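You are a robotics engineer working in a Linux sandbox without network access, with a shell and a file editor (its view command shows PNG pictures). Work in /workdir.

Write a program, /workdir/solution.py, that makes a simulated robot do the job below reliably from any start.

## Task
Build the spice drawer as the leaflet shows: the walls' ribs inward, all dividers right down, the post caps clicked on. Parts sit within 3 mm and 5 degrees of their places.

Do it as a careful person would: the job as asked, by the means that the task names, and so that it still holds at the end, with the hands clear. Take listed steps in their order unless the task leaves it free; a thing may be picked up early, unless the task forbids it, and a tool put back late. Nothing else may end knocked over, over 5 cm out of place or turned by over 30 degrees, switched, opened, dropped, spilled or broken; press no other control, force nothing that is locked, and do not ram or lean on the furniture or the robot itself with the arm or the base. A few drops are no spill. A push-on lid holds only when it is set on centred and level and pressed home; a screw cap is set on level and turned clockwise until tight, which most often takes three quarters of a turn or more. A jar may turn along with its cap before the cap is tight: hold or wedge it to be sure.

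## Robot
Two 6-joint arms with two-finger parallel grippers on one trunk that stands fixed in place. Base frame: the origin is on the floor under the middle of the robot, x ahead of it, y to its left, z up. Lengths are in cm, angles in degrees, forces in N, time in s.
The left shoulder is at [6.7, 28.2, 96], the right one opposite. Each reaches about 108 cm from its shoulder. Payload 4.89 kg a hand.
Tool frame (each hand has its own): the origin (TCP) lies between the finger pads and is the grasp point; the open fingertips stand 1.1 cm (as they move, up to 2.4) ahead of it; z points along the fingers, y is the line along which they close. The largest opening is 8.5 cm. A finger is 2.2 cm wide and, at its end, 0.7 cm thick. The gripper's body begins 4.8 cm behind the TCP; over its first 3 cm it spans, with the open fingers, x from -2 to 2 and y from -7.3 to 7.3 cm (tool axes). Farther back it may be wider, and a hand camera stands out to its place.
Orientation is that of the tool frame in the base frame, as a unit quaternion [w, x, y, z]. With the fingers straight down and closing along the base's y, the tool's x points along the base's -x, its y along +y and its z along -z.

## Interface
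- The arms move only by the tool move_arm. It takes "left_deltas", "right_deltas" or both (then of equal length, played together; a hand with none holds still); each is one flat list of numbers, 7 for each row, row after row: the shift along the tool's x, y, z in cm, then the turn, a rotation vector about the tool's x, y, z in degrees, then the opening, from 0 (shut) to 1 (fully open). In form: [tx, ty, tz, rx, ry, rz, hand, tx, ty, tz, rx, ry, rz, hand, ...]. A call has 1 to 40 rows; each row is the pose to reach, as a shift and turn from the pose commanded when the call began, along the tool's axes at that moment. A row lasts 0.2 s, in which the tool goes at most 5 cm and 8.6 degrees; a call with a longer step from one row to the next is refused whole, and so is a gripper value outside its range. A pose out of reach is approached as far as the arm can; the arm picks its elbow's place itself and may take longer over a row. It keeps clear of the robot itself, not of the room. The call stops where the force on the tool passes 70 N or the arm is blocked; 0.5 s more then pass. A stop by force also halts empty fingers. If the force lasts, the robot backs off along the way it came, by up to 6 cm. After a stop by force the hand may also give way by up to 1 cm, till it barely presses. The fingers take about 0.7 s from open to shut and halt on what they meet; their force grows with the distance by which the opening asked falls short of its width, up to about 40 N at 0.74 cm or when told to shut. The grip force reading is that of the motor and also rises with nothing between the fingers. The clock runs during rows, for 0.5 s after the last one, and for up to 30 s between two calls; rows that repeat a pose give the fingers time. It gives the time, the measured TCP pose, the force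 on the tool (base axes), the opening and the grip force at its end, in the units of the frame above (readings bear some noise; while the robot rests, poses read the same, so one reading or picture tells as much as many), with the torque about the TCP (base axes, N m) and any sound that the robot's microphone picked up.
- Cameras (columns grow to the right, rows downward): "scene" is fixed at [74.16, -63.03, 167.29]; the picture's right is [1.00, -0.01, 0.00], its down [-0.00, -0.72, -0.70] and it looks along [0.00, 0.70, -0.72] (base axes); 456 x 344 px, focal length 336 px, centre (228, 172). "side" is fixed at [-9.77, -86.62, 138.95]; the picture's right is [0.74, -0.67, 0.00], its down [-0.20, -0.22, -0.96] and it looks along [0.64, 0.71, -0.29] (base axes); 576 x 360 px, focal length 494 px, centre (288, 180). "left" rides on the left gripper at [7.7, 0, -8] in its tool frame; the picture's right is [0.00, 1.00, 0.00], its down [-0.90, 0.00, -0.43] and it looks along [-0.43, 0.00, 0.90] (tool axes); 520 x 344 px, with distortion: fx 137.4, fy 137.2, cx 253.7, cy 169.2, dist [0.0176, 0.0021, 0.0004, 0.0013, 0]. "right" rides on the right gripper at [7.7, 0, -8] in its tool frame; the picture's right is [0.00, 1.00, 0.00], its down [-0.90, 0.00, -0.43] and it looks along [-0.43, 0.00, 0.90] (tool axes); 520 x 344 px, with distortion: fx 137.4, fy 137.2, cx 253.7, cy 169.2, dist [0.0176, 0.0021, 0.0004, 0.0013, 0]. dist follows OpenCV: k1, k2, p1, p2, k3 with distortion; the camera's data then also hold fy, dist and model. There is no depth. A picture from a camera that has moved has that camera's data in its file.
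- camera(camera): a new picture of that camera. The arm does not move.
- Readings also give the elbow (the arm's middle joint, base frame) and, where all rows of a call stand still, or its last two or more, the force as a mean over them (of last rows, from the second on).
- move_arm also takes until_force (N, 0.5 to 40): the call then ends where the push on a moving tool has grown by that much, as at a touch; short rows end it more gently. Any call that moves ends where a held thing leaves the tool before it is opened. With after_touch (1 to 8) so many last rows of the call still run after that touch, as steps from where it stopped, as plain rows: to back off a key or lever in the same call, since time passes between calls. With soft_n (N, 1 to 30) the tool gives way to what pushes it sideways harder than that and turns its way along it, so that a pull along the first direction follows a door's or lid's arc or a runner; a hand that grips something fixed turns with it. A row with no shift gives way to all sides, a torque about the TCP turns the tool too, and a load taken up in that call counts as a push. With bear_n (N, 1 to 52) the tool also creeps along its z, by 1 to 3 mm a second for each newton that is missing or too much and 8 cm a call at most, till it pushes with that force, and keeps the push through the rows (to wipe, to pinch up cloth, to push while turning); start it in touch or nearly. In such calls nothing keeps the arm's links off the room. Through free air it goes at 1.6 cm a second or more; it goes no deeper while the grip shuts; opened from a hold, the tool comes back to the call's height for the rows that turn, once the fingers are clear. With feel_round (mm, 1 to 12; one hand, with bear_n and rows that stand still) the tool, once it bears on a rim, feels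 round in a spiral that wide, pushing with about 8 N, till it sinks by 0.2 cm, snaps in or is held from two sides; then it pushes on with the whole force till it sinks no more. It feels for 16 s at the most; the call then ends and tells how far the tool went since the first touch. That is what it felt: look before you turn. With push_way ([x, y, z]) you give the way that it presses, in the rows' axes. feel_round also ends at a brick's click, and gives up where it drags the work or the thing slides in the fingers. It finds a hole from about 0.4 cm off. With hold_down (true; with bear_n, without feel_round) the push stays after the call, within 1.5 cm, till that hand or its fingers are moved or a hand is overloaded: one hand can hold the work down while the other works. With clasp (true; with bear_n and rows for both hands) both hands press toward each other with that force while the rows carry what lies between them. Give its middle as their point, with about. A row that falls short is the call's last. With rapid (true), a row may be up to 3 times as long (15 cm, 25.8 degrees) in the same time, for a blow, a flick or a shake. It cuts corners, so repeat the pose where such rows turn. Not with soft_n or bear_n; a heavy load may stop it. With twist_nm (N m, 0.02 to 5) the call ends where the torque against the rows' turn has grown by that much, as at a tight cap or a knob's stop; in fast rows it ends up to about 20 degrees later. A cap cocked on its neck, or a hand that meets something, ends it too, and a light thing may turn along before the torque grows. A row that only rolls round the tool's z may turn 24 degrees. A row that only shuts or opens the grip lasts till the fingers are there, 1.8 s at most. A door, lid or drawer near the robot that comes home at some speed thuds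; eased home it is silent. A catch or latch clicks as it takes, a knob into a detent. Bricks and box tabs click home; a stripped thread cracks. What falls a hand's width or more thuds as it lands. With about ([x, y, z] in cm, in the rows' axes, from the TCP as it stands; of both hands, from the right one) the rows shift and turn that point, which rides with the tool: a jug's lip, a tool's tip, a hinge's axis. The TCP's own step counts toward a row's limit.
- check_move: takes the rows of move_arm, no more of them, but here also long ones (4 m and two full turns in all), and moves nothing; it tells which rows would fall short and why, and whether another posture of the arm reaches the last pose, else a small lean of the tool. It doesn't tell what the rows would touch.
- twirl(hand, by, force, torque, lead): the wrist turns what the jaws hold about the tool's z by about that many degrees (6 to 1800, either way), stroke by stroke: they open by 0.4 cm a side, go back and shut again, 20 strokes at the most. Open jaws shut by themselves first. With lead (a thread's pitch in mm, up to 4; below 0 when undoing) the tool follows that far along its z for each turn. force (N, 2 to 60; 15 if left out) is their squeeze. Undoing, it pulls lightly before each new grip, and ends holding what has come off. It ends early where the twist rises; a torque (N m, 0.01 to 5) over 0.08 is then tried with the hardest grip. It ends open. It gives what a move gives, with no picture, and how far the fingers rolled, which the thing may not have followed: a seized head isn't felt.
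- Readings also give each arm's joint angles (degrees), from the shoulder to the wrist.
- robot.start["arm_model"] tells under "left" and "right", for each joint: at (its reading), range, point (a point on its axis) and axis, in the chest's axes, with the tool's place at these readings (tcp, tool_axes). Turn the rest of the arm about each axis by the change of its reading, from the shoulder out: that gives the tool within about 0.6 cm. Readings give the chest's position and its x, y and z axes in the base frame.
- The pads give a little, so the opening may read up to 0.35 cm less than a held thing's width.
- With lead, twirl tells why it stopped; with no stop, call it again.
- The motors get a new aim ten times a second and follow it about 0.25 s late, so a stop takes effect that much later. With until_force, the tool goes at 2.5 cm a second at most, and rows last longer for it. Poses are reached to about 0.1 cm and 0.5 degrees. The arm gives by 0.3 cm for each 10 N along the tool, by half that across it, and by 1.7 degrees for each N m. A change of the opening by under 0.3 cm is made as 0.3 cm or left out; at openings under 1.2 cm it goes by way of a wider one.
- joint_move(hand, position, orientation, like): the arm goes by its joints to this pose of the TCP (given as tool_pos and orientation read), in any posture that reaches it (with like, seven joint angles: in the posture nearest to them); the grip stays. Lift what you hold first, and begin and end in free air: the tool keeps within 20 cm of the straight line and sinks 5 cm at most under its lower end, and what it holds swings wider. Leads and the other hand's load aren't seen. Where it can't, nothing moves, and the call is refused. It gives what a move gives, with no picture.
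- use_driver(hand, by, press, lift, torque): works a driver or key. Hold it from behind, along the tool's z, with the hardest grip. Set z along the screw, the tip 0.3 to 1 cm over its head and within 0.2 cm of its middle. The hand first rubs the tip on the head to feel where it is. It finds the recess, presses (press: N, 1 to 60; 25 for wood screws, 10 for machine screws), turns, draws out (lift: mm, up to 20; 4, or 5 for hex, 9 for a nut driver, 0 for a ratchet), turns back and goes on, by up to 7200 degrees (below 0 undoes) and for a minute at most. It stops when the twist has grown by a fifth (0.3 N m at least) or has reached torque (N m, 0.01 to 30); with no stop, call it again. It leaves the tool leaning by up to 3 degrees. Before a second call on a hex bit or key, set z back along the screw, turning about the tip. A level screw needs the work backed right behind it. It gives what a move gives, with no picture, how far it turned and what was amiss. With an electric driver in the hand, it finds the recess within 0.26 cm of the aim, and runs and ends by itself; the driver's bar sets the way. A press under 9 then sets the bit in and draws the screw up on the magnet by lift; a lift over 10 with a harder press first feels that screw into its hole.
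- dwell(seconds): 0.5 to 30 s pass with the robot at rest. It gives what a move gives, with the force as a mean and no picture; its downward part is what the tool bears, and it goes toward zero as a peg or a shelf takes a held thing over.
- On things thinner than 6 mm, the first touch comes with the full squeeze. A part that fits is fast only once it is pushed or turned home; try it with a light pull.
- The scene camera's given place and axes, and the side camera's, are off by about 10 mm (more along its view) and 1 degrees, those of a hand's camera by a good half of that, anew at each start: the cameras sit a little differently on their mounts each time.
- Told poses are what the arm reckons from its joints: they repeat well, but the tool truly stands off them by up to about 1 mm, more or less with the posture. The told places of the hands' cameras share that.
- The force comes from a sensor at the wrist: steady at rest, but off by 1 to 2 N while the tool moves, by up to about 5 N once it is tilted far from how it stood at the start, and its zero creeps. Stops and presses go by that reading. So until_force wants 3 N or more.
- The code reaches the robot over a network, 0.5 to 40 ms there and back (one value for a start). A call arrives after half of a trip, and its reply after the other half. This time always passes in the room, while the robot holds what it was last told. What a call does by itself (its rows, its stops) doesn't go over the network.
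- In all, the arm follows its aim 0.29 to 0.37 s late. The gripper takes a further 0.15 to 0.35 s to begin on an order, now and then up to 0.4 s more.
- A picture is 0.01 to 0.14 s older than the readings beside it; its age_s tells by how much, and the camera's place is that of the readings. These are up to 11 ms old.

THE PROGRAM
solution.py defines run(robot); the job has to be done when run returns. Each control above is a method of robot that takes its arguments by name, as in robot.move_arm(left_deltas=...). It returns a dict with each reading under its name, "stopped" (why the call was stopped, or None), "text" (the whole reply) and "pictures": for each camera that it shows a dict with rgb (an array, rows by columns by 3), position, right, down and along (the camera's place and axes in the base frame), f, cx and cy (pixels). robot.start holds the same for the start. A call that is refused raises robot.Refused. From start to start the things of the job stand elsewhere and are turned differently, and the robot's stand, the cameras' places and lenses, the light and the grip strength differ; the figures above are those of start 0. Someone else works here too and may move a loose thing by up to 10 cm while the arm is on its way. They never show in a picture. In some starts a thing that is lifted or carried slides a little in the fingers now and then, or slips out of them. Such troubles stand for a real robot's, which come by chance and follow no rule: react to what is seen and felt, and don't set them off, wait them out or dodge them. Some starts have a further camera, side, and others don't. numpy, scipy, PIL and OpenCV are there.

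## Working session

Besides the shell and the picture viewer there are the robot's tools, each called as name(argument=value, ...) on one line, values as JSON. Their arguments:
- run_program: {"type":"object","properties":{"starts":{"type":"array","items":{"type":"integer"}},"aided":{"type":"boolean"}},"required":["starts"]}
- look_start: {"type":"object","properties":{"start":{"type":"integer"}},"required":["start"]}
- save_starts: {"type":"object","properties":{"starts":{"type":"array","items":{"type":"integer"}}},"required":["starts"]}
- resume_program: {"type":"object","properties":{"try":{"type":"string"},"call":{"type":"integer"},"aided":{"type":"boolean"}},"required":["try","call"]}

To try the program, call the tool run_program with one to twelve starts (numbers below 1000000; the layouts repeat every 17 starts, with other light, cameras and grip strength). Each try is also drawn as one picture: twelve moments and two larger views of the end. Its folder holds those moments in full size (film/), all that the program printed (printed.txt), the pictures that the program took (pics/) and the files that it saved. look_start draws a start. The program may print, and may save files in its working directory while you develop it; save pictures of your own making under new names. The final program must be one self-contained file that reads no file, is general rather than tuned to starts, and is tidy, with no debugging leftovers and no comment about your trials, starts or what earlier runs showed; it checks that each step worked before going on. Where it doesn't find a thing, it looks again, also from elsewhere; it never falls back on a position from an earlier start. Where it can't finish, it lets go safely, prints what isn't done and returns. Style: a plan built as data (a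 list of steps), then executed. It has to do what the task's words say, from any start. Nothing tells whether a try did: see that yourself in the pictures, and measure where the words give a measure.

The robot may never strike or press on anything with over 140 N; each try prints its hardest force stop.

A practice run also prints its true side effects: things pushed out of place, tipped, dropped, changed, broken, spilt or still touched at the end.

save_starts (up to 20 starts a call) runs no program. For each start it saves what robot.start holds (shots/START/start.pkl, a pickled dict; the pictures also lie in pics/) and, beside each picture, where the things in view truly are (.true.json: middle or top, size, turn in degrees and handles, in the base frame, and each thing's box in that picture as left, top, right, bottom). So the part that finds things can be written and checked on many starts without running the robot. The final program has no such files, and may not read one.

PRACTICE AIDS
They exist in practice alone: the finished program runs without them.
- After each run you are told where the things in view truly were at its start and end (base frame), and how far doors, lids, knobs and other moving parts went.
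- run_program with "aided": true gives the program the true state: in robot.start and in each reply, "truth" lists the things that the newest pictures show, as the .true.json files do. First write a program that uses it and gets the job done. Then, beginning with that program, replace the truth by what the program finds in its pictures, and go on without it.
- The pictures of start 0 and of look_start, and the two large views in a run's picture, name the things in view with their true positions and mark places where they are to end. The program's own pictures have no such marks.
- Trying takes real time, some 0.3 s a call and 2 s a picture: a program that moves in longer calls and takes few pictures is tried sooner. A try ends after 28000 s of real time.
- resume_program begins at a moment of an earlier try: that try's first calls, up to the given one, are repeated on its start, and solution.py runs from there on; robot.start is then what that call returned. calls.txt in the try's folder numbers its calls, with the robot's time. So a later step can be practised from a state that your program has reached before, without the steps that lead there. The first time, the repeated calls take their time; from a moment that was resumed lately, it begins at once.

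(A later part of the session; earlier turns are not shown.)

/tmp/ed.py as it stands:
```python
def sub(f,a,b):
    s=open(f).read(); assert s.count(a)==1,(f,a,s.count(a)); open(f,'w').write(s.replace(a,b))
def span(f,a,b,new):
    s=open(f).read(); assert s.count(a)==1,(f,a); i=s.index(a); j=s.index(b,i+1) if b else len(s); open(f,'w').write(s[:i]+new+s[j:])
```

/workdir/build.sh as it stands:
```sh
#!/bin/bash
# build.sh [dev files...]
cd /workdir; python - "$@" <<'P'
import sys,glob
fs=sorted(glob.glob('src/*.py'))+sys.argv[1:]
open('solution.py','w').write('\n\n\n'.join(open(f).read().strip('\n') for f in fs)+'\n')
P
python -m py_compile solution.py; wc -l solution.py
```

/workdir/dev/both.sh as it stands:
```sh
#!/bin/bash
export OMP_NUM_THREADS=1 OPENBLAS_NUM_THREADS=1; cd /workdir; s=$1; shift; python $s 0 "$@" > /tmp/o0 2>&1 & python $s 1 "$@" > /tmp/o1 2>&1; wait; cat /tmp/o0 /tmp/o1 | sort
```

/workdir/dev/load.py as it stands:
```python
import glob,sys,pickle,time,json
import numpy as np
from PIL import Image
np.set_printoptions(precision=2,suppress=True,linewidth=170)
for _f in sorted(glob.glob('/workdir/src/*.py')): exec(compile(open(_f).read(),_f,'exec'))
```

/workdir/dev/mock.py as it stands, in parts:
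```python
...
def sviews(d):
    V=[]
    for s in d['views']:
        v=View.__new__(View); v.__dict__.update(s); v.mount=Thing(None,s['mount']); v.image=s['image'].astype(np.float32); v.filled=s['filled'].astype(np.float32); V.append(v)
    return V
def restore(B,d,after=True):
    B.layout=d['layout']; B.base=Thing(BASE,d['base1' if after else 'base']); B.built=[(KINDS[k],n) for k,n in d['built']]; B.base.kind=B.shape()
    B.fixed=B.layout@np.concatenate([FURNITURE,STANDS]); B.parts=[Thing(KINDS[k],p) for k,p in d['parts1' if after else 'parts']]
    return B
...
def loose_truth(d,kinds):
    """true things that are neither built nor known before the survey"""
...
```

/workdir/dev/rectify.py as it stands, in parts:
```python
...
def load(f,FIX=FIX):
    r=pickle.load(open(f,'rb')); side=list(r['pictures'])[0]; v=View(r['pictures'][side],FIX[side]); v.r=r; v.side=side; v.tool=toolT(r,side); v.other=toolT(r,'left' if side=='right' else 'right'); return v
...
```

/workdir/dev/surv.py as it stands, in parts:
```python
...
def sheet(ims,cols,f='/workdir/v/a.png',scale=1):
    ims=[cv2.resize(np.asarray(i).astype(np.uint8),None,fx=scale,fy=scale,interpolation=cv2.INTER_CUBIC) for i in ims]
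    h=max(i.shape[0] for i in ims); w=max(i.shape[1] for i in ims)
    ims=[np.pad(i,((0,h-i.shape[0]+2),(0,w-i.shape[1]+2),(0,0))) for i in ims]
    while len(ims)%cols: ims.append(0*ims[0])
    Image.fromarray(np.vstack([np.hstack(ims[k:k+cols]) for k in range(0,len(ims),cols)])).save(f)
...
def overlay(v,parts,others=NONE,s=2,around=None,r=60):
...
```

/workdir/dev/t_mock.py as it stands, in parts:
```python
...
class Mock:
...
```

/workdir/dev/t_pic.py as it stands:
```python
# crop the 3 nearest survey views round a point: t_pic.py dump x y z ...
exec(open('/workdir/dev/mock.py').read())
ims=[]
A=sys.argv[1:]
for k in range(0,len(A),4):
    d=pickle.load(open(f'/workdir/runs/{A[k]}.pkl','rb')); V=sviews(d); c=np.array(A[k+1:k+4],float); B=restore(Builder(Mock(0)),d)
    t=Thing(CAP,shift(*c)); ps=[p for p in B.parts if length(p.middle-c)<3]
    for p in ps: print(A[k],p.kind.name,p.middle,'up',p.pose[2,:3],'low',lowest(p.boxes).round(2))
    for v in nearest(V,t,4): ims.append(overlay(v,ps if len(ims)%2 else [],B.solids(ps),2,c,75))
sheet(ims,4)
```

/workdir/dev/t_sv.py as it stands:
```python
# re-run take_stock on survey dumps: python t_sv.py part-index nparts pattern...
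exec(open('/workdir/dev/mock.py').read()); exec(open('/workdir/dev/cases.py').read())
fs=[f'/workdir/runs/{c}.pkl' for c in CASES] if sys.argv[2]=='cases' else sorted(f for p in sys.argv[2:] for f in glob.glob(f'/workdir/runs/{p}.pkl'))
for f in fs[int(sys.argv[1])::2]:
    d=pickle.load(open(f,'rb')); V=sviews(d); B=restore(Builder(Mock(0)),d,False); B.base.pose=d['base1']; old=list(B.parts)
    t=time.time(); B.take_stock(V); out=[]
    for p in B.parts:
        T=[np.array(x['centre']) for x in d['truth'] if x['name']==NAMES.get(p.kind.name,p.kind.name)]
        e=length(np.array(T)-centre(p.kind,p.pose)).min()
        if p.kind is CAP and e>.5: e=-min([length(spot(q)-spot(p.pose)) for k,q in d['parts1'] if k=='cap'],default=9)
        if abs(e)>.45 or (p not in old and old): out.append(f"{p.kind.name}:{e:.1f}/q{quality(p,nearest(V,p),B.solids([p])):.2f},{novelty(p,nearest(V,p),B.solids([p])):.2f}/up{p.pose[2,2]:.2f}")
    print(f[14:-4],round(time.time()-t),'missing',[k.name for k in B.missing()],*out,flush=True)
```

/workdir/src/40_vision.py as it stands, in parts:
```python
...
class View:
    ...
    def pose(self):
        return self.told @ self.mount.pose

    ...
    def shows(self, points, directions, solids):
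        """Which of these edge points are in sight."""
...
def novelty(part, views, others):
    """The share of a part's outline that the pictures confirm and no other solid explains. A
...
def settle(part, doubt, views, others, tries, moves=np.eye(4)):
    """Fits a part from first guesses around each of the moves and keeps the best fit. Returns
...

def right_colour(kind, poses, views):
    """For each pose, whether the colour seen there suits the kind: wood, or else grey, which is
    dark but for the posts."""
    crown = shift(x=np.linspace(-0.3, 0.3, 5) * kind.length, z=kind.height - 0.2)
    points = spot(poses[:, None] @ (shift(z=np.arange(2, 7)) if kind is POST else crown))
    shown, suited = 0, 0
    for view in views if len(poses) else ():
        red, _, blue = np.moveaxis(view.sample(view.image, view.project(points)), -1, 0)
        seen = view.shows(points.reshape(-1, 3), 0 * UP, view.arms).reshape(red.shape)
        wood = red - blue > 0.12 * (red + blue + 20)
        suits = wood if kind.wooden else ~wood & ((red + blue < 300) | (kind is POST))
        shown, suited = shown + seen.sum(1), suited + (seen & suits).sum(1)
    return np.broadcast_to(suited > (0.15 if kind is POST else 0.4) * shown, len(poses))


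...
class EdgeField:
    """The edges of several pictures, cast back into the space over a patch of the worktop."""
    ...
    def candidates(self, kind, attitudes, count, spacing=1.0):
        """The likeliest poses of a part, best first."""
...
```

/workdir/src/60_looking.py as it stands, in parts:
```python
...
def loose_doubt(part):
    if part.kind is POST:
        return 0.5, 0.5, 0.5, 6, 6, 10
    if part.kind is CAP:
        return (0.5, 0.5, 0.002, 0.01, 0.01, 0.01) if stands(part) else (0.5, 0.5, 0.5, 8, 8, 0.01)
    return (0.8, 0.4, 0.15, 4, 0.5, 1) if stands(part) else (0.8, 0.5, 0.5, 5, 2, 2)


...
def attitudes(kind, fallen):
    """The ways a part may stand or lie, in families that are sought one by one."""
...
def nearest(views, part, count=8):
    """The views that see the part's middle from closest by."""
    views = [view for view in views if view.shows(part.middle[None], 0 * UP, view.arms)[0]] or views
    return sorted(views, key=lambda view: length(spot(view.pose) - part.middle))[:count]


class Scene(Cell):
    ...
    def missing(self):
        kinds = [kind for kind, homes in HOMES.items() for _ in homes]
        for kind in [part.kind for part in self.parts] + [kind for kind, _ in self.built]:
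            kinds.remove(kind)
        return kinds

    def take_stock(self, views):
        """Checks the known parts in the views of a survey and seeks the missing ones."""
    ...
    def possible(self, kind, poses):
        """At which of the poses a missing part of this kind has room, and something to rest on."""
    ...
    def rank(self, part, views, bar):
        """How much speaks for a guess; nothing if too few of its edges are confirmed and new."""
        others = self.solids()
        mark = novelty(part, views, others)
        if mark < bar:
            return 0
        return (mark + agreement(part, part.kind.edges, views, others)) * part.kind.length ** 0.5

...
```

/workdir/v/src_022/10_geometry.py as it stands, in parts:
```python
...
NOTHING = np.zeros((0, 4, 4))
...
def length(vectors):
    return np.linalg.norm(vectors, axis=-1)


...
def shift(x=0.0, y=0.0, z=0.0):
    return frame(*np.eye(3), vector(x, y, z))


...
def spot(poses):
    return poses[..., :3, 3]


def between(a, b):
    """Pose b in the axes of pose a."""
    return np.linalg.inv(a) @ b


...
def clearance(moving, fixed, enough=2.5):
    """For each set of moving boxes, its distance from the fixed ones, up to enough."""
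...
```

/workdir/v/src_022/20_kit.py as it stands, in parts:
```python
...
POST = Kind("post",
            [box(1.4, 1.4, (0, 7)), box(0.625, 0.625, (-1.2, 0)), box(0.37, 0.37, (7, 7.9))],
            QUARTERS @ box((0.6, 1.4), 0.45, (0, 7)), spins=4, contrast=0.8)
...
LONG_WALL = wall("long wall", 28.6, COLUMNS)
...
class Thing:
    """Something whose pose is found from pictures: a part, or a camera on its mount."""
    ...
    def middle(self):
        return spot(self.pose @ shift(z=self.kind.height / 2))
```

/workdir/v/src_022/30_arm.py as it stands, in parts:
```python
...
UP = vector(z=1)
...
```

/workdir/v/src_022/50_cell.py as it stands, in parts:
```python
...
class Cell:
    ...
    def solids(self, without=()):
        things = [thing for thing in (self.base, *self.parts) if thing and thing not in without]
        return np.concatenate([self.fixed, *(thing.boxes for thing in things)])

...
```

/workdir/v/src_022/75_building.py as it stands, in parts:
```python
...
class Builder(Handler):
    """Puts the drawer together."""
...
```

```bash
cd /workdir; export OMP_NUM_THREADS=1 OPENBLAS_NUM_THREADS=1; cat /tmp/cases.txt | tail -8; cat > /tmp/t1.py <<'P'
exec(open('/workdir/dev/mock.py').read())
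f=['020_start122/s0050','014_start13/s0440'][int(sys.argv[1])]
d=pickle.load(open(f'/workdir/runs/{f}.pkl','rb')); V=sviews(d); B=restore(Builder(Mock(0)),d,False); B.base.pose=d['base1']; old=list(B.parts)
B.take_stock(V); ims=[]
print(f,loose_truth(d,[POST,LONG_WALL]),d['missing'])
for p in B.parts:
    if p not in old:
        print(p.kind.name,p.middle,p.pose[2,:3],spot(between(B.layout,p.pose)))
        for v in nearest(V,p,8): ims.append(overlay(v,[p],B.solids([p]),2,p.middle,75))
if ims: sheet(ims,4)
P
dev/both.sh /tmp/t1.py
```

```text
017_start123/s0046 117 missing []
014_start13/s0440 [(<__main__.Kind object at 0x7f944d740e90>, array([ 70.6, 104.1,   3.5]), {'name': 'long wall', 'centre': [70.6, 104.1, 3.5], 'size': [28.6, 1.5, 7.0], 'yaw': -18.0, 'tilt': 180, 'foot_top_z': [0.0, 6.9]})] ['long wall']
020_start122/s0050 [(<__main__.Kind object at 0x7fd6dc3602d0>, array([81.2, 26.3, 93.8]), {'name': 'corner post', 'centre': [81.2, 26.3, 93.8], 'size': [2.8, 2.8, 9.1], 'yaw': 0.0, 'tilt': 116, 'foot_top_z': [90.5, 97.1]})] ['post']
post [96.33 43.06 95.03] [0.81 0.58 0.09] [19.39 43.53  2.11]
```

View /workdir/v/a.png

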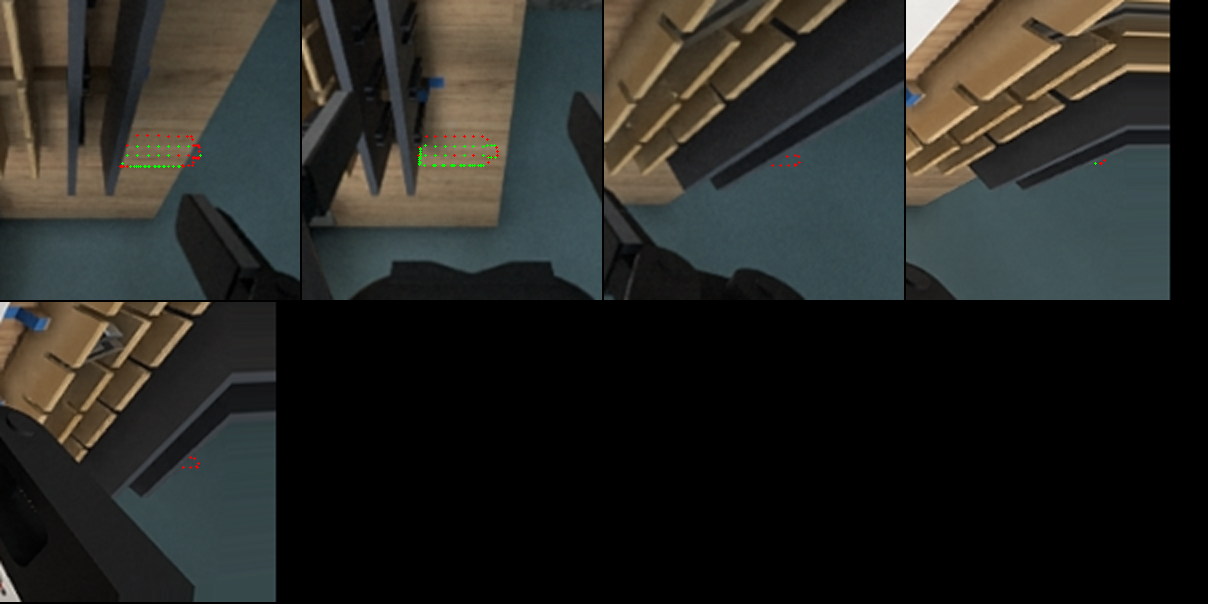

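```bash
cd /workdir; python - <<'P'
exec(open('/tmp/ed.py').read())
sub('src/60_looking.py','''        if mark < bar:
            return 0''','''        if mark < bar or not right_colour(part.kind, part.pose[None], views)[0]:
            return 0''')
P
pkill -f t_sv.py; (dev/both.sh dev/t_sv.py cases > /tmp/cases.txt 2>&1; dev/both.sh dev/t_sv.py '015_*/s004*' '016_*/s004*' '017_*/s004*' '023_*/s0046' > /tmp/init.txt 2>&1 ) > /dev/null 2>&1 & sleep 578
```

```text
(no output)
```

```bash
sleep 240; cat /tmp/cases.txt
```

```text
014_start0/s0303 26 missing [] long wall:0.2/q0.66,0.61/up0.03
014_start0/s0363 32 missing [] long wall:0.2/q0.55,0.41/up0.00 cap:-0.0/q0.64,0.61/up1.00 cap:-0.0/q0.61,0.43/up1.00
014_start0/s0501 30 missing ['cap'] short wall:0.2/q0.54,0.46/up0.00
014_start0/s0543 23 missing [] short wall:0.2/q0.56,0.49/up0.01
014_start1/s0359 23 missing [] long wall:0.0/q0.56,0.43/up0.87
014_start1/s0399 27 missing [] long wall:68.2/q0.34,0.14/up0.01 long wall:0.1/q0.56,0.48/up0.87
014_start11/s0426 22 missing [] short wall:0.1/q0.62,0.51/up0.90
014_start11/s0464 17 missing [] short wall:0.1/q0.61,0.50/up0.90
014_start12/s0530 26 missing [] short wall:0.1/q0.56,0.41/up0.01
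014_start12/s0568 27 missing ['short wall']
014_start13/s0343 25 missing [] long wall:0.2/q0.64,0.57/up0.02 cap:0.1/q0.64,0.47/up1.00
014_start13/s0440 30 missing ['long wall']
014_start2/s0379 20 missing [] long wall:0.1/q0.57,0.51/up1.00
014_start2/s0469 22 missing [] short wall:0.1/q0.58,0.44/up-0.62
014_start2/s0665 5 missing [] short wall:20.6/q0.38,0.03/up0.17
014_start2/s0742 26 missing [] short wall:0.0/q0.54,0.46/up-0.01
014_start4/s0317 22 missing [] long wall:66.3/q0.42,0.35/up0.98
014_start7/s0847 27 missing [] short wall:0.0/q0.56,0.51/up-0.16
014_start9/s0384 30 missing [] long wall:0.1/q0.64,0.50/up0.64 cap:-0.0/q0.68,0.65/up1.00
014_start9/s0432 35 missing [] long wall:0.1/q0.65,0.53/up0.63
015_start103/s0383 8 missing [] long wall:0.2/q0.51,0.46/up1.00
015_start108/s0761 15 missing [] long divider:0.1/q0.63,0.44/up0.01
015_start110/s0372 7 missing [] short wall:0.1/q0.67,0.61/up1.00
017_start118/s1102 15 missing []
017_start119/s0426 21 missing [] long wall:0.1/q0.58,0.49/up-0.00
017_start120/s0403 20 missing [] short wall:0.1/q0.67,0.55/up0.01
017_start121/s0239 45 missing [] post:0.1/q0.43,0.32/up-0.01
017_start121/s0319 39 missing ['post']
017_start122/s0242 46 missing ['post']
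017_start122/s0343 45 missing ['post']
017_start122/s0427 43 missing [] post:5.1/q0.40,0.35/up0.86
017_start123/s0046 61 missing []
017_start123/s0310 28 missing ['cap'] long wall:0.2/q0.60,0.55/up-0.29
020_start122/s0050 42 missing [] post:22.7/q0.52,0.46/up0.09
020_start122/s0092 45 missing ['post']
023_start127/s0394 6 missing [] short wall:0.1/q0.70,0.63/up1.00
023_start127/s0569 5 missing [] cap:-0.0/q0.67,0.63/up1.00
023_start128/s0046 61 missing []
023_start128/s0125 9 missing [] cap:-0.0/q0.64,0.60/up1.00
```

```bash
sleep 575; cat /tmp/o0 /tmp/o1 | sort
```

```text
015_start100/s0046 47 missing []
015_start101/s0046 41 missing []
015_start102/s0046 42 missing []
015_start103/s0046 88 missing []
015_start104/s0046 43 missing []
015_start105/s0046 80 missing []
015_start106/s0046 74 missing []
015_start107/s0046 56 missing []
015_start108/s0046 40 missing []
015_start109/s0046 67 missing []
015_start110/s0046 43 missing []
015_start111/s0046 82 missing []
016_start112/s0046 44 missing []
016_start113/s0046 48 missing []
016_start114/s0044 58 missing [] cross divider:0.5/q0.54,0.47/up1.00
016_start115/s0046 48 missing []
016_start116/s0046 50 missing []
016_start117/s0046 53 missing []
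017_start118/s0046 44 missing []
017_start119/s0046 45 missing []
017_start120/s0046 49 missing []
017_start121/s0046 55 missing []
017_start122/s0046 78 missing []
017_start123/s0046 81 missing []
017_start124/s0046 44 missing []
017_start125/s0046 57 missing []
023_start127/s0046 54 missing []
023_start129/s0046 41 missing []
```

```bash
cd /workdir; sleep 60; grep -v "missing \[\]$" /tmp/init.txt; wc -l /tmp/init.txt; python - <<'P'
exec(open('/tmp/ed.py').read())
sub('src/60_looking.py','not right_colour(part.kind, part.pose[None], views)[0]','not right_colour(part.kind, part.pose[None], views, others)[0]')
sub('src/40_vision.py','def right_colour(kind, poses, views):','def right_colour(kind, poses, views, others=NOTHING):')
sub('src/40_vision.py','0 * UP, view.arms).reshape(red.shape)','0 * UP, others).reshape(red.shape)')
sub('src/60_looking.py','view.shows(part.middle[None], 0 * UP, view.arms)[0]','view.shows(part.middle[None], 0 * UP, NOTHING)[0]')
P
cat > /tmp/t1.py <<'P'
exec(open('/workdir/dev/mock.py').read())
f=['020_start122/s0050','017_start122/s0242'][int(sys.argv[1])]
d=pickle.load(open(f'/workdir/runs/{f}.pkl','rb')); V=sviews(d); B=restore(Builder(Mock(0)),d,False); B.base.pose=d['base1']; old=list(B.parts)
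r0=B.rank; seen=set()
def rank(p,v,bar):
    o=r0(p,v,bar)
    if p.kind is POST and id(p) not in seen and length(p.middle-(81.2,26.3,93.8))<3:
        seen.add(id(p)); print(f,p.middle,p.pose[2,:3],novelty(p,v,B.solids()).round(2),right_colour(POST,p.pose[None],v,B.solids()))
    return o
B.rank=rank
B.take_stock(V)
print(f,[(p.kind.name,p.middle) for p in B.parts if p not in old],[k.name for k in B.missing()])
P
dev/both.sh /tmp/t1.py
```

```text
0 /tmp/init.txt
023_start130/s0046 66 missing []
017_start122/s0242 [80.94 25.38 94.82] [-0.99 -0.11  0.04] 0.16 [ True]
017_start122/s0242 [81.11 27.28 94.95] [ 1.   -0.01 -0.01] 0.19 [ True]
017_start122/s0242 [] ['post']
020_start122/s0050 [('post', array([98.66, -9.09, 96.4 ]))] []
020_start122/s0050 [80.35 25.37 94.35] [-0.94  0.02  0.34] 0.22 [ True]
020_start122/s0050 [82.12 26.59 94.77] [ 0.99 -0.01 -0.11] 0.19 [ True]
```

```bash
cd /workdir; cat > /tmp/t1.py <<'P'
exec(open('/workdir/dev/mock.py').read())
C=[('017_start122/s0242',(81.2,26.3,93.8)),('020_start122/s0050',(81.2,26.3,93.8)),('017_start122/s0343',(81.2,26.3,93.8)),('017_start122/s0427',(81.2,26.3,93.8)),('020_start122/s0092',(81.2,26.3,93.8))]
for f,c in C[int(sys.argv[1])::2]:
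    d=pickle.load(open(f'/workdir/runs/{f}.pkl','rb')); V=sviews(d); B=restore(Builder(Mock(0)),d)
    B.parts=[p for p in B.parts if p.kind is not POST or p.middle[0]<75]
    m=spot(B.layout)[:2]; field=EdgeField(V,m-(26,58),m+(24,52),known=B.solids()[len(B.fixed):]); out=[]
    for k,A in enumerate(attitudes(POST,False)[2:3]+attitudes(POST,True)[1:]):
        P=field.candidates(POST,A,800,0.5); P=P[right_colour(POST,P,V)]; P=P[B.possible(POST,P)]
        P=P[clearance(P[:,None]@POST.solids[:1],B.solids()[len(B.fixed):])>-0.55]
        e=length(spot(P@shift(z=3.35))-c); i=np.nonzero(e<2.5)[0]
        for j in i[:3]:
            p=Thing(POST,P[j]); settle(p,loose_doubt(p),nearest(V,p,6),B.solids(),1,POST.flips)
            print(f,f'f{k} {len(P)} #{j} e{e[j]:.1f} up{P[j][2,2]:.1f}',p.middle,p.pose[2,:3],f'{novelty(p,nearest(V,p),B.solids()):.2f}',B.possible(POST,p.pose[None]))
P
dev/both.sh /tmp/t1.py
```

```text
017_start122/s0343 f1 228 #39 e2.0 up0.3 [79.09 26.35 94.72] [ 0.92 -0.01 -0.38] 0.14 [ True]
017_start122/s0427 f1 226 #70 e0.2 up0.5 [81.25 26.3  93.8 ] [ 0.9   0.01 -0.45] 0.46 [ True]
017_start122/s0427 f1 226 #85 e2.0 up0.3 [79.31 26.41 94.67] [ 0.96 -0.08 -0.28] 0.18 [ True]
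020_start122/s0050 f1 233 #40 e2.0 up0.3 [78.97 26.3  94.76] [ 0.93 -0.01 -0.37] 0.15 [ True]
```

```bash
cd /workdir; ./build.sh dev/x_log.py dev/x_drop.py
```

```text
2134 solution.py
```

run_program(starts=[131,132,133,134,135,136], aided=true)

```text
start 131: the program ran to its end; ended at 1516 s after 726 calls; force stops 0; side effects: none; picture: runs/024_start131/film.png
truly, at the start (base frame, cm): corner post middle [66.7, 33.4, 95.5], turned -40.0 degrees; corner post middle [75.2, -13.3, 92.4], turned 79.0 degrees; corner post middle [68.8, 44.0, 95.9], turned -90.0 degrees; corner post middle [69.0, -27.4, 92.4], turned 30.0 degrees; long wall middle [89.3, 45.6, 95.1], turned 0.0 degrees; short wall middle [89.3, -23.3, 95.1], turned 180.0 degrees; long wall middle [89.3, 49.2, 95.1], turned 0.0 degrees; short wall middle [89.3, -26.9, 95.1], turned 180.0 degrees; long divider middle [89.3, 34.5, 94.1], turned 0.0 degrees; long divider middle [89.3, 38.1, 94.1], turned 0.0 degrees; long divider middle [89.3, 41.7, 94.1], turned 0.0 degrees; cross divider middle [89.3, -8.5, 94.1], turned 0.0 degrees; cross divider middle [89.4, -12.1, 94.1], turned 0.0 degrees; cross divider middle [89.4, -15.9, 94.1], turned 0.0 degrees; cross divider middle [89.3, -19.3, 94.1], turned 0.0 degrees; post cap middle [75.8, 54.3, 91.6], turned -42.0 degrees
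truly, at the end (base frame, cm): corner post middle [60.7, 27.9, 95.9], turned -90.0 degrees; corner post middle [60.6, -2.0, 95.9], turned 90.0 degrees; corner post middle [84.7, 27.9, 95.9], turned 180.0 degrees; corner post middle [84.6, -2.0, 95.9], turned 180.0 degrees; long wall middle [84.2, 12.9, 96.1], turned 90.0 degrees; short wall middle [72.5, -1.7, 96.1], turned 0.0 degrees; long wall middle [60.9, 13.0, 96.1], turned -90.0 degrees; short wall middle [83.7, -16.4, 97.4], turned -178.0 degrees; long divider middle [89.3, 34.5, 94.1], turned 0.0 degrees; long divider middle [89.3, 38.1, 94.1], turned 0.0 degrees; long divider middle [89.3, 41.7, 94.1], turned 0.0 degrees; cross divider middle [89.3, -8.5, 94.1], turned 0.0 degrees; cross divider middle [89.4, -12.0, 94.1], turned 0.0 degrees; cross divider middle [89.4, -15.8, 94.1], turned 0.0 degrees; cross divider middle [89.3, -19.3, 94.1], turned 0.0 degrees; post cap middle [75.8, 54.3, 91.6], turned -42.0 degrees
Stopped, as a short wall is missing. Not done: slide in the short walls; push the frame back; click on the four caps; slide in the long dividers; slide in the cross dividers; look the drawer over
c726 END real 1662 pics 272

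start 132: the program ran to its end; ended at 2157 s after 1040 calls; force stops 0; side effects: none; picture: runs/024_start132/film.png
truly, at the start (base frame, cm): corner post middle [71.3, 36.3, 92.4], turned -91.0 degrees; corner post middle [63.8, -11.5, 95.9], turned -90.0 degrees; corner post middle [63.8, 44.0, 95.9], turned -90.0 degrees; corner post middle [64.5, -22.0, 95.5], turned 73.0 degrees; long wall middle [84.3, 45.7, 95.1], turned 0.0 degrees; short wall middle [84.3, -23.3, 95.1], turned -180.0 degrees; long wall middle [84.3, 49.3, 95.1], turned 0.0 degrees; short wall middle [84.3, -26.9, 95.1], turned -180.0 degrees; long divider middle [84.3, 34.5, 94.1], turned 0.0 degrees; long divider middle [84.5, 38.1, 94.1], turned 0.0 degrees; long divider middle [84.3, 41.7, 94.1], turned 0.0 degrees; cross divider middle [84.3, -8.5, 94.1], turned 0.0 degrees; cross divider middle [84.3, -12.1, 94.1], turned 0.0 degrees; cross divider middle [84.3, -15.7, 94.1], turned 0.0 degrees; cross divider middle [84.3, -19.3, 94.1], turned 0.0 degrees; post cap middle [77.1, 54.6, 91.6], turned 111.0 degrees
truly, at the end (base frame, cm): corner post middle [85.5, -1.9, 95.9], turned -90.0 degrees; corner post middle [85.3, 28.2, 95.9], turned 180.0 degrees; corner post middle [61.3, 28.0, 95.9], turned -90.0 degrees; corner post middle [61.5, -2.0, 95.9], turned 0.0 degrees; long wall middle [85.1, 13.2, 96.1], turned 90.0 degrees; short wall middle [73.3, 27.7, 96.1], turned -179.0 degrees; long wall middle [61.8, 13.0, 96.1], turned -90.0 degrees; short wall middle [73.6, -1.7, 96.1], turned 0.0 degrees; long divider middle [73.4, 13.0, 95.1], turned 91.0 degrees; long divider middle [67.6, 13.0, 95.1], turned 91.0 degrees; long divider middle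 [79.2, 13.1, 95.1], turned 91.0 degrees; cross divider middle [73.4, 21.8, 95.1], turned 0.0 degrees; cross divider middle [73.5, 10.1, 95.1], turned 1.0 degrees; cross divider middle [73.4, 16.0, 95.1], turned 1.0 degrees; cross divider middle [73.5, 4.3, 95.1], turned 1.0 degrees; post cap middle [61.3, 28.0, 100.3], turned -97.0 degrees
c1040 END real 2369 pics 334

start 133: the program ran to its end; ended at 1859 s after 913 calls; force stops 0; side effects: none; picture: runs/024_start133/film.png
truly, at the start (base frame, cm): corner post middle [67.9, 22.2, 92.4], turned -13.0 degrees; corner post middle [68.8, -20.1, 95.5], turned 41.0 degrees; corner post middle [63.8, 34.0, 95.9], turned -90.0 degrees; corner post middle [62.6, -39.2, 92.4], turned 120.0 degrees; long wall middle [84.3, 35.7, 95.1], turned 0.0 degrees; short wall middle [84.3, -33.3, 95.1], turned -180.0 degrees; long wall middle [84.3, 39.3, 95.1], turned 0.0 degrees; short wall middle [84.3, -36.9, 95.1], turned -180.0 degrees; long divider middle [84.3, 24.5, 94.1], turned -1.0 degrees; long divider middle [83.8, 28.1, 94.1], turned 0.0 degrees; long divider middle [84.3, 31.7, 94.1], turned 0.0 degrees; cross divider middle [84.3, -18.5, 94.1], turned 0.0 degrees; cross divider middle [84.3, -22.1, 94.1], turned 0.0 degrees; cross divider middle [84.3, -25.7, 94.1], turned 0.0 degrees; cross divider middle [84.3, -29.3, 94.1], turned 0.0 degrees; post cap middle [66.4, 44.4, 91.6], turned 116.0 degrees
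truly, at the end (base frame, cm): corner post middle [61.4, 18.0, 95.9], turned 0.0 degrees; corner post middle [85.3, -12.1, 95.9], turned -1.0 degrees; corner post middle [85.4, 17.9, 95.9], turned -90.0 degrees; corner post middle [61.3, -12.0, 95.9], turned 0.0 degrees; long wall middle [85.1, 3.0, 96.1], turned 90.0 degrees; short wall middle [73.5, 17.7, 96.1], turned 180.0 degrees; long wall middle [61.8, 3.0, 96.1], turned -90.0 degrees; short wall middle [73.4, -11.7, 96.1], turned 0.0 degrees; long divider middle [73.5, 3.0, 95.1], turned 90.0 degrees; long divider middle [79.3, 3.0, 95.1], turned 90.0 degrees; long divider middle [67.7, 3.0, 95.1], turned 90.0 degrees; cross divider middle [73.5, 11.7, 95.1], turned 0.0 degrees; cross divider middle [73.5, 5.8, 95.1], turned 0.0 degrees; cross divider middle [73.4, 0.1, 95.1], turned 0.0 degrees; cross divider middle [73.4, -5.7, 95.1], turned 0.0 degrees; post cap middle [61.4, 18.0, 100.3], turned -96.0 degrees
c913 END real 2094 pics 287

start 134: the program ran to its end; ended at 2788 s after 1350 calls; force stops 0; side effects: none; picture: runs/024_start134/film.png
truly, at the start (base frame, cm): corner post middle [61.7, 23.5, 95.5], turned 34.0 degrees; corner post middle [64.2, -16.1, 93.8], turned 173.0 degrees; corner post middle [63.8, 34.0, 95.9], turned -90.0 degrees; corner post middle [63.8, -28.0, 95.9], turned -90.0 degrees; long wall middle [84.3, 35.6, 95.1], turned 0.0 degrees; short wall middle [84.3, -33.3, 95.1], turned 180.0 degrees; long wall middle [84.3, 39.2, 95.1], turned 0.0 degrees; short wall middle [84.3, -36.9, 95.1], turned 180.0 degrees; long divider middle [84.3, 24.5, 94.1], turned 0.0 degrees; long divider middle [84.3, 28.1, 94.1], turned 0.0 degrees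; long divider middle [84.3, 31.7, 94.1], turned 0.0 degrees; cross divider middle [84.3, -18.5, 94.1], turned 0.0 degrees; cross divider middle [84.3, -22.1, 94.1], turned 0.0 degrees; cross divider middle [84.3, -25.7, 94.1], turned 0.0 degrees; cross divider middle [84.3, -29.3, 94.1], turned 0.0 degrees; post cap middle [71.6, 44.7, 91.6], turned 17.0 degrees
truly, at the end (base frame, cm): corner post middle [61.2, 18.0, 95.9], turned 0.0 degrees; corner post middle [85.2, -12.0, 95.9], turned -91.0 degrees; corner post middle [85.3, 18.0, 95.9], turned 0.0 degrees; corner post middle [61.2, -11.9, 95.9], turned -90.0 degrees; long wall middle [61.5, 3.1, 96.1], turned -90.0 degrees; short wall middle [73.2, 17.7, 96.1], turned 180.0 degrees; long wall middle [84.9, 3.0, 96.1], turned 90.0 degrees; short wall middle [73.2, -11.5, 96.1], turned 0.0 degrees; long divider middle [79.0, 3.0, 95.1], turned -90.0 degrees; long divider middle [67.4, 3.1, 95.1], turned 90.0 degrees; long divider middle [73.2, 3.0, 95.1], turned 90.0 degrees; cross divider middle [73.2, 6.0, 95.1], turned 0.0 degrees; cross divider middle [73.2, 0.2, 95.1], turned 0.0 degrees; cross divider middle [73.2, -5.6, 95.1], turned 0.0 degrees; cross divider middle [73.1, 11.7, 95.1], turned 0.0 degrees; post cap middle [61.2, 18.0, 100.3], turned 74.0 degrees
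c1350 END real 2927 pics 446

start 135: the program ran to its end; ended at 2176 s after 1091 calls; force stops 0; side effects: none; picture: runs/024_start135/film.png
truly, at the start (base frame, cm): corner post middle [68.6, 18.1, 95.1], turned 92.0 degrees; corner post middle [62.6, -27.7, 95.5], turned 174.0 degrees; corner post middle [63.8, 24.0, 95.9], turned -90.0 degrees; corner post middle [68.2, -44.0, 95.5], turned 163.0 degrees; long wall middle [84.3, 25.7, 95.1], turned 0.0 degrees; short wall middle [84.3, -43.3, 95.1], turned -180.0 degrees; long wall middle [84.3, 29.3, 95.1], turned 0.0 degrees; short wall middle [84.3, -46.9, 95.1], turned -180.0 degrees; long divider middle [84.3, 14.5, 94.1], turned 0.0 degrees; long divider middle [84.7, 18.1, 94.1], turned 0.0 degrees; long divider middle [84.3, 21.7, 94.1], turned 0.0 degrees; cross divider middle [84.3, -28.5, 94.1], turned 0.0 degrees; cross divider middle [84.3, -32.1, 94.1], turned 0.0 degrees; cross divider middle [84.3, -35.7, 94.1], turned 0.0 degrees; cross divider middle [84.3, -39.3, 94.1], turned 0.0 degrees; post cap middle [71.1, 34.4, 91.6], turned 131.0 degrees
truly, at the end (base frame, cm): corner post middle [85.2, 8.1, 95.9], turned 90.0 degrees; corner post middle [61.2, -22.0, 95.9], turned 178.0 degrees; corner post middle [61.2, 8.0, 95.9], turned -90.0 degrees; corner post middle [85.3, -22.0, 95.9], turned -90.0 degrees; long wall middle [61.6, -6.9, 96.1], turned -90.0 degrees; short wall middle [73.1, 7.7, 96.1], turned -180.0 degrees; long wall middle [84.9, -6.9, 96.1], turned 90.0 degrees; short wall middle [73.3, -21.7, 96.1], turned 0.0 degrees; long divider middle [79.1, -6.9, 95.1], turned 90.0 degrees; long divider middle [67.5, -7.0, 95.1], turned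 90.0 degrees; long divider middle [73.3, -7.0, 95.1], turned -90.0 degrees; cross divider middle [73.3, 1.8, 95.1], turned 0.0 degrees; cross divider middle [73.3, -15.7, 95.1], turned 0.0 degrees; cross divider middle [73.3, -4.0, 95.1], turned 1.0 degrees; cross divider middle [73.3, -9.8, 95.1], turned 0.0 degrees; post cap middle [85.2, 8.1, 100.3], turned 130.0 degrees
c1091 END real 2464 pics 343

start 136: the program ran to its end; ended at 2747 s after 1345 calls; force stops 0; side effects: none; picture: runs/024_start136/film.png
truly, at the start (base frame, cm): corner post middle [64.7, 28.4, 95.5], turned -40.0 degrees; corner post middle [62.5, -12.4, 95.5], turned -6.0 degrees; corner post middle [63.8, 39.0, 95.9], turned -90.0 degrees; corner post middle [63.8, -23.0, 95.9], turned -90.0 degrees; long wall middle [84.3, 40.6, 95.1], turned 0.0 degrees; short wall middle [84.3, -28.3, 95.1], turned 180.0 degrees; long wall middle [84.3, 44.2, 95.1], turned 0.0 degrees; short wall middle [84.3, -31.9, 95.1], turned 180.0 degrees; long divider middle [84.3, 29.5, 94.1], turned 0.0 degrees; long divider middle [84.3, 33.1, 94.1], turned 0.0 degrees; long divider middle [84.3, 36.7, 94.1], turned 0.0 degrees; cross divider middle [84.3, -13.5, 94.1], turned 0.0 degrees; cross divider middle [84.3, -17.1, 94.1], turned 0.0 degrees; cross divider middle [84.3, -20.7, 94.1], turned 0.0 degrees; cross divider middle [84.3, -24.3, 94.1], turned 0.0 degrees; post cap middle [65.9, 51.6, 91.6], turned 171.0 degrees
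truly, at the end (base frame, cm): corner post middle [85.2, 23.0, 95.9], turned 0.0 degrees; corner post middle [85.2, -7.0, 95.9], turned 90.0 degrees; corner post middle [61.2, 23.0, 95.9], turned -90.0 degrees; corner post middle [61.1, -7.0, 95.9], turned -90.0 degrees; long wall middle [61.5, 8.0, 96.1], turned -90.0 degrees; short wall middle [73.1, 22.6, 96.1], turned 180.0 degrees; long wall middle [84.8, 8.1, 96.1], turned 90.0 degrees; short wall middle [73.2, -6.6, 96.1], turned 0.0 degrees; long divider middle [73.1, 8.0, 95.1], turned 90.0 degrees; long divider middle [67.3, 8.0, 95.1], turned 90.0 degrees; long divider middle [78.9, 8.0, 95.1], turned 90.0 degrees; cross divider middle [73.1, 11.0, 95.1], turned 0.0 degrees; cross divider middle [73.2, -0.7, 95.1], turned 0.0 degrees; cross divider middle [73.1, 16.8, 95.1], turned 0.0 degrees; cross divider middle [73.1, 5.1, 95.1], turned 0.0 degrees; post cap middle [61.2, 23.0, 100.3], turned -70.0 degrees
Stopped, as a cross divider is missing. Not done: slide in the cross dividers; look the drawer over
c1345 END real 3042 pics 416
```

```bash
cd /workdir; for s in 131 132 133 134 135 136; do echo == $s; grep "!!\|STOP\|SOUND.*thud\|tamp\|hand_over\|recover\|drag\|move_aside" runs/024_start$s/log.txt | sed -E 's/; the commanded pose is now the measured one//' | cut -c1-150; done
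```

```text
== 131
[ 223.0 c113]  STOP DROP: the held thing left the tool [[70.47, 27.94, 98.34]]
[ 223.0 c113]  !! Lost a post slipped out of the left hand
[ 223.0 c113] recover
[ 301.9 c159]  tamp post@[70.36 27.98 92.46] [-12.  15.   0.]
[ 535.2 c261]    STOP stopped in row 5 (left hand): the held thing left the tool [[85.18, 49.04, 109.78]]
[ 535.2 c261]    !! Lost a long wall slipped out of the left hand
[ 535.2 c261] recover
[ 610.3 c306]  !! Lost a long wall is missing
[ 610.3 c306] recover
[ 749.7 c359]  hand_over left [-12.   0.   0.]
[ 999.2 c481]    STOP DROP: the held thing left the tool [[85.23, -22.39, 109.8]]
[ 999.2 c481]    !! Lost a short wall slipped out of the right hand
[ 999.2 c481] recover
[1105.9 c529]   !! Lost a short wall is not where it was
[1105.9 c529] recover
[1264.5 c603]  !! Lost a short wall is missing
[1264.5 c603] recover
[1334.7 c646]  !! Lost a short wall is missing
[1334.7 c646] recover
[1425.7 c686]  !! Lost a short wall is missing
[1425.7 c686] recover
[1516.3 c726]  !! Lost a short wall is missing
== 132
[ 219.5 c107]    STOP DROP: the held thing left the tool [[67.71, 0.33, 102.08]]
[ 219.5 c107]    !! Lost a post slipped out of the left hand
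[ 219.5 c107] recover
[ 733.9 c348]    STOP DROP: the held thing left the tool [[83.12, 35.9, 109.42]]
[ 733.9 c348]    !! Lost a long wall slipped out of the left hand
[ 733.9 c348] recover
[ 854.1 c405]  hand_over left [12.  0.  0.]
[ 958.9 c453]    STOP DROP: the held thing left the tool [[77.59, -24.23, 109.88]]
[ 958.9 c453]    !! Lost a short wall slipped out of the right hand
[ 958.9 c453] recover
[1080.8 c512]  hand_over right [  0. -15.   0.]
[1606.7 c751]   STOP DROP: the held thing left the tool [[84.38, 37.87, 99.0]]
[1606.7 c751]   !! Lost a long divider slipped out of the left hand
[1606.7 c751] recover
== 133
[ 218.5 c101]    STOP DROP: the held thing left the tool [[89.07, 17.99, 101.32]]
[ 218.5 c101]    !! Lost a post slipped out of the left hand
[ 218.5 c101] recover
[ 301.6 c150]  tamp post@[89.44 17.96 92.51] [12. 15.  0.]
[ 925.4 c441]   STOP DROP: the held thing left the tool [[68.22, -2.04, 97.98]]
[ 925.4 c441]   !! Lost a cap slipped out of the right hand
[ 925.4 c441] recover
[1271.9 c609]    STOP DROP: the held thing left the tool [[76.54, 10.66, 106.06]]
[1271.9 c609]    !! Lost a long divider slipped out of the left hand
[1271.9 c609] recover
[1401.9 c667]  hand_over left [5.8 0.  0. ]
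== 134
[ 215.9 c102]    SOUND ['heard: thud']
[ 215.9 c102]    STOP DROP: the held thing left the tool [[84.97, -11.79, 106.73]]
[ 215.9 c102]    !! Lost a post slipped out of the right hand
[ 215.9 c102] recover
[ 654.5 c314]    STOP DROP: the held thing left the tool [[81.32, 18.8, 108.89]]
[ 654.5 c314]    !! Lost a long wall slipped out of the left hand
[ 654.5 c314] recover
[ 786.6 c373]  hand_over left [12.  0.  0.]
[ 818.8 c387]   !! Lost the right hand missed its grip
[ 818.8 c387] recover
[ 820.6 c388]   STOP stopped in row 8 (left hand): the held thing left the tool [[63.31, 14.26, 109.77]]
[ 820.6 c388]   !! Lost a long wall slipped out of the left hand
[ 820.6 c388] recover
[ 891.4 c431]  move_aside long wall@[59.88  3.08 92.58]
[1027.4 c481]  move_aside long wall@[68.71 13.01 97.04]
[1039.4 c485]    !! Lost a long wall is not where it was
[1039.4 c485] recover
[1118.8 c532]  tamp post@[59.91 18.02 92.54] [-12.  15.   0.]
[1182.9 c549]  hand_over left [12.  0.  0.]
[1676.0 c783]   !! Lost the right hand missed its grip
[1676.0 c783] recover
[1830.2 c865]    STOP DROP: the held thing left the tool [[70.35, 6.13, 105.58]]
[1830.2 c865]    !! Lost a long divider slipped out of the left hand
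[1830.2 c865] recover
[1945.3 c923]  hand_over right [0. 0. 0.]
[2243.0 c1068]    STOP DROP: the held thing left the tool [[71.26, -15.44, 107.18]]
[2243.0 c1068]    !! Lost a cross divider slipped out of the right hand
[2243.0 c1068] recover
[2425.2 c1159]    STOP DROP: the held thing left the tool [[81.07, -11.31, 107.56]]
[2425.2 c1159]    !! Lost a cross divider slipped out of the right hand
[2425.2 c1159] recover
[2522.1 c1209]  drag cross divider@[ 79.14 -13.72  92.77]
[2565.0 c1231]  hand_over right [0.   8.76 0.  ]
== 135
[ 329.9 c165]  STOP DROP: the held thing left the tool [[65.32, 7.94, 98.06]]
[ 329.9 c165]  !! Lost a post slipped out of the left hand
[ 329.9 c165] recover
[ 409.9 c214]  tamp post@[65.29  7.99 92.45] [-12.  15.   0.]
[ 617.2 c304]    STOP DROP: the held thing left the tool [[76.94, 19.23, 108.03]]
[ 617.2 c304]    !! Lost a long wall slipped out of the left hand
[ 617.2 c304] recover
[ 740.0 c362]  hand_over left [12.  0.  0.]
[1134.4 c548]  !! Lost a cap is missing
[1134.4 c548] recover
[1450.8 c714]    STOP DROP: the held thing left the tool [[80.72, 14.89, 108.78]]
[1450.8 c714]    !! Lost a long divider slipped out of the left hand
[1450.8 c714] recover
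[1639.1 c809]  hand_over left [5.8 0.  0. ]
[1939.1 c955]    STOP DROP: the held thing left the tool [[74.73, -14.28, 111.94]]
[1939.1 c955]    !! Lost a cross divider slipped out of the right hand
[1939.1 c955] recover
== 136
[ 132.7 c65]   STOP DROP: the held thing left the tool [[71.65, 2.36, 95.36]]
[ 132.7 c65]   !! Lost a cap slipped out of the right hand
[ 132.7 c65] recover
[ 681.3 c345]    !! Trouble the grip on a long wall does not suit its place
[ 681.3 c345] recover
[1363.8 c664]    SOUND ['heard: thud']
[1363.8 c664]    STOP DROP: the held thing left the tool [[79.85, 29.78, 107.75]]
[1363.8 c664]    !! Lost a long divider slipped out of the left hand
[1363.8 c664] recover
[1551.4 c754]  hand_over left [-5.8  0.   0. ]
[1686.5 c812]   STOP DROP: the held thing left the tool [[70.22, -0.74, 103.52]]
[1686.5 c812]   !! Lost a cross divider slipped out of the right hand
[1686.5 c812] recover
[1886.0 c906]    STOP DROP: the held thing left the tool [[69.82, 10.95, 105.05]]
[1886.0 c906]    !! Lost a cross divider slipped out of the right hand
[1886.0 c906] recover
[2010.7 c963]  hand_over left [0.   2.92 0.  ]
[2313.0 c1130]   !! Trouble a cross divider does not go in
[2313.0 c1130] recover
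[2320.0 c1132]      !! Trouble the grip on a cross divider does not suit its place
[2492.9 c1213]  !! Lost a cross divider is missing
[2492.9 c1213] recover
[2597.3 c1262]   !! Lost a cross divider is not where it was
[2597.3 c1262] recover
[2662.2 c1303]  !! Lost a cross divider is missing
[2662.2 c1303] recover
[2746.5 c1345]  !! Lost a cross divider is missing
```

```bash
cd /workdir; export OMP_NUM_THREADS=1 OPENBLAS_NUM_THREADS=1; ls runs/024_start131/s0*; awk '/c481\]/,0' runs/024_start131/log.txt | grep -v "built " | cut -c1-260 | head -50; python dev/t_pic.py 024_start131/s0525 83.7 -16.4 97.4 024_start131/s0646 83.7 -16.4 97.4; python - <<'P'
import pickle
d=pickle.load(open('/workdir/runs/024_start131/s0646.pkl','rb'))
for t in d['truth']:
    if 'wall' in t['name']: print(t)
P
```

```text
runs/024_start131/s0044.pkl
runs/024_start131/s0159.pkl
runs/024_start131/s0306.pkl
runs/024_start131/s0348.pkl
runs/024_start131/s0525.pkl
runs/024_start131/s0571.pkl
runs/024_start131/s0646.pkl
runs/024_start131/s0686.pkl
runs/024_start131/s0726.pkl
[ 999.2 c481]    STOP DROP: the held thing left the tool [[85.23, -22.39, 109.8]]
[ 999.2 c481]    !! Lost a short wall slipped out of the right hand
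[ 999.2 c481] recover
[ 999.2 c481]  free_hands
[1069.5 c525]  review <19>
[1069.5 c525]  take_stock <19>
[1069.5 c525]   stock [] [('short wall', [-18.8, -23.7, -0.3, 6.4, 6.4, 89.9]), ('cross divider', [0.9, -22.7, 1.0, -1.1, 54.8, -169.1]), ('cap', [-10.1, -46.4, -1.6, 0.0, 0.0, 0.0]), ('cap', [-6.5, 41.2, -1.6, 0.0, 0.0, 0.0]), ('cap', [-14.3, -5.0, 0.1, -0.0,
[1069.5 c525] install short wall [0,1]
[1069.5 c525]  scheme short wall@[ 63.51 -10.69  92.34] [ 0. 15.  0.]
[1069.5 c525]   -> left set 0 x2.9 z4.1 t0 rest None
[1069.5 c525]  inspect left short wall@[ 63.51 -10.69  92.34]
[1105.9 c529]   locate [ 0.65 -0.51  0.17 -6.16  0.26  0.19] q 0.19 [ 4.67 38.  ]
[1105.9 c529]   !! Lost a short wall is not where it was
[1105.9 c529] recover
[1105.9 c529]  free_hands
[1174.1 c571]  review <19>
[1174.1 c571]  take_stock <19>
[1174.1 c571]   stock ['short wall'] [('cross divider', [0.9, -22.9, 0.7, -1.9, 49.5, -170.8]), ('cap', [-10.1, -46.4, -1.6, 0.0, 0.0, 0.0]), ('cap', [-6.6, 41.2, -1.6, 0.0, 0.0, -0.0]), ('cap', [-14.2, -5.1, 0.1, -0.0, -0.5, -0.2]), ('cap', [-14.3, 4.9, 0.1, 
[1174.1 c571] install short wall [0,1]
[1174.1 c571]  scheme short wall@[ 89.34 -22.82  91.57] [  0. -15.   0.]
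[1174.1 c571]   -> right set 0 x2.9 z4.1 t0 rest None
[1174.1 c571]  inspect right short wall@[ 89.34 -22.82  91.57]
[1205.6 c575]   locate [ 0.07 -0.03  0.06 -0.48 -0.48  0.14] q 0.72 [41.32 53.  ]
[1205.6 c575]   inspected [   6.9  -35.8   -1.    -0.2   10.2 -179.7] up [ 0.   -0.11  0.99]
[1205.6 c575]  scheme short wall@[ 89.26 -22.79  91.63] [  0. -15.   0.]
[1205.6 c575]   -> right set 0 x2.9 z4.1 t0 rest None
[1205.6 c575]  take right short wall@[ 89.26 -22.79  91.63] G 214 [v,v]
[1211.6 c578]   locate [-0.    0.   -0.01  0.14  0.04 -0.03] q 0.72 [19.47 26.  ]
[1217.5 c581]   gap 0.81 44.4 F [-0.8, -2.2, -0.5]
[1219.6 c582]  insert right [  0. -15.   0.]
[1219.6 c582]   hover right [  0. -15.   0.]
[1235.3 c588]    measure 3 part [ 0.12 -0.01 -0.06 -0.35 -0.35 -0.  ] base [-0.02  0.02 -0.01] q 0.51 0.53 rel [  0.12 -15.04   8.9 ]
[1247.5 c594]   lower 8.5 pitch [-0.01 -0.12 -0.12 -0.12 -0.24] -> None
[1250.2 c596]  press 8 sank 0.00
[1250.2 c596]  let_go right
[1264.5 c603]  measure 3 part [-0.02 -0.1   0.02 -1.06 -0.06  0.19] base [-0.02  0.    0.02] q 0.63 0.54 rel [ -0.01 -15.11   0.05]
[1264.5 c603]  astray [0.14 0.07]
[1264.5 c603]  !! Lost a short wall is missing
[1264.5 c603] recover
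[1264.5 c603]  free_hands
[1334.7 c646]  review <19>
[1334.7 c646]  take_stock <19>
[1334.7 c646]   stock ['short wall'] [('cross divider', [16.9, 7.3, -2.3, 60.5, 61.4, 75.1]), ('cross divider', [0.9, -23.0, 0.7, -1.2, 48.6, -171.1]), ('cap', [-10.1, -46.4, -1.6, 0.0, 0.0, 0.0]), ('cap', [-6.5, 41.2, -1.6, 0.0, 0.0, -0.0]), ('cap', [-14.3, -
[1334.7 c646] install short wall [0,1]
[1334.7 c646]  !! Lost a short wall is missing
[1334.7 c646] recover
[1334.7 c646]  free_hands
[1425.7 c686]  review <19>
[1425.7 c686]  take_stock <19>
[1425.7 c686]   stock ['short wall'] [('cross divider', [17.0, 8.5, -2.3, 61.8, 62.7, 75.4]), ('cross divider', [0.8, -23.7, 0.3, -0.4, 34.1, -174.5]), ('cap', [-10.1, -46.4, -1.6, 0.0, 0.0, 0.0]), ('cap', [-6.5, 41.3, -1.6, 0.0, 0.0, -0.0]), ('cap', [-14.3, -
{'name': 'long wall', 'centre': [84.2, 12.9, 96.1], 'size': [28.6, 1.5, 7.0], 'yaw': 90.0, 'tilt': 0, 'foot_top_z': [92.6, 99.5]}
{'name': 'short wall', 'centre': [72.5, -1.7, 96.1], 'size': [22.6, 1.5, 7.0], 'yaw': 0.0, 'tilt': 0, 'foot_top_z': [92.6, 99.5]}
{'name': 'long wall', 'centre': [60.9, 13.0, 96.1], 'size': [28.6, 1.5, 7.0], 'yaw': -90.0, 'tilt': 0, 'foot_top_z': [92.6, 99.5]}
{'name': 'short wall', 'centre': [83.7, -16.4, 97.4], 'size': [22.6, 1.5, 7.0], 'yaw': -178.0, 'tilt': 90, 'foot_top_z': [96.6, 98.1]}
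```

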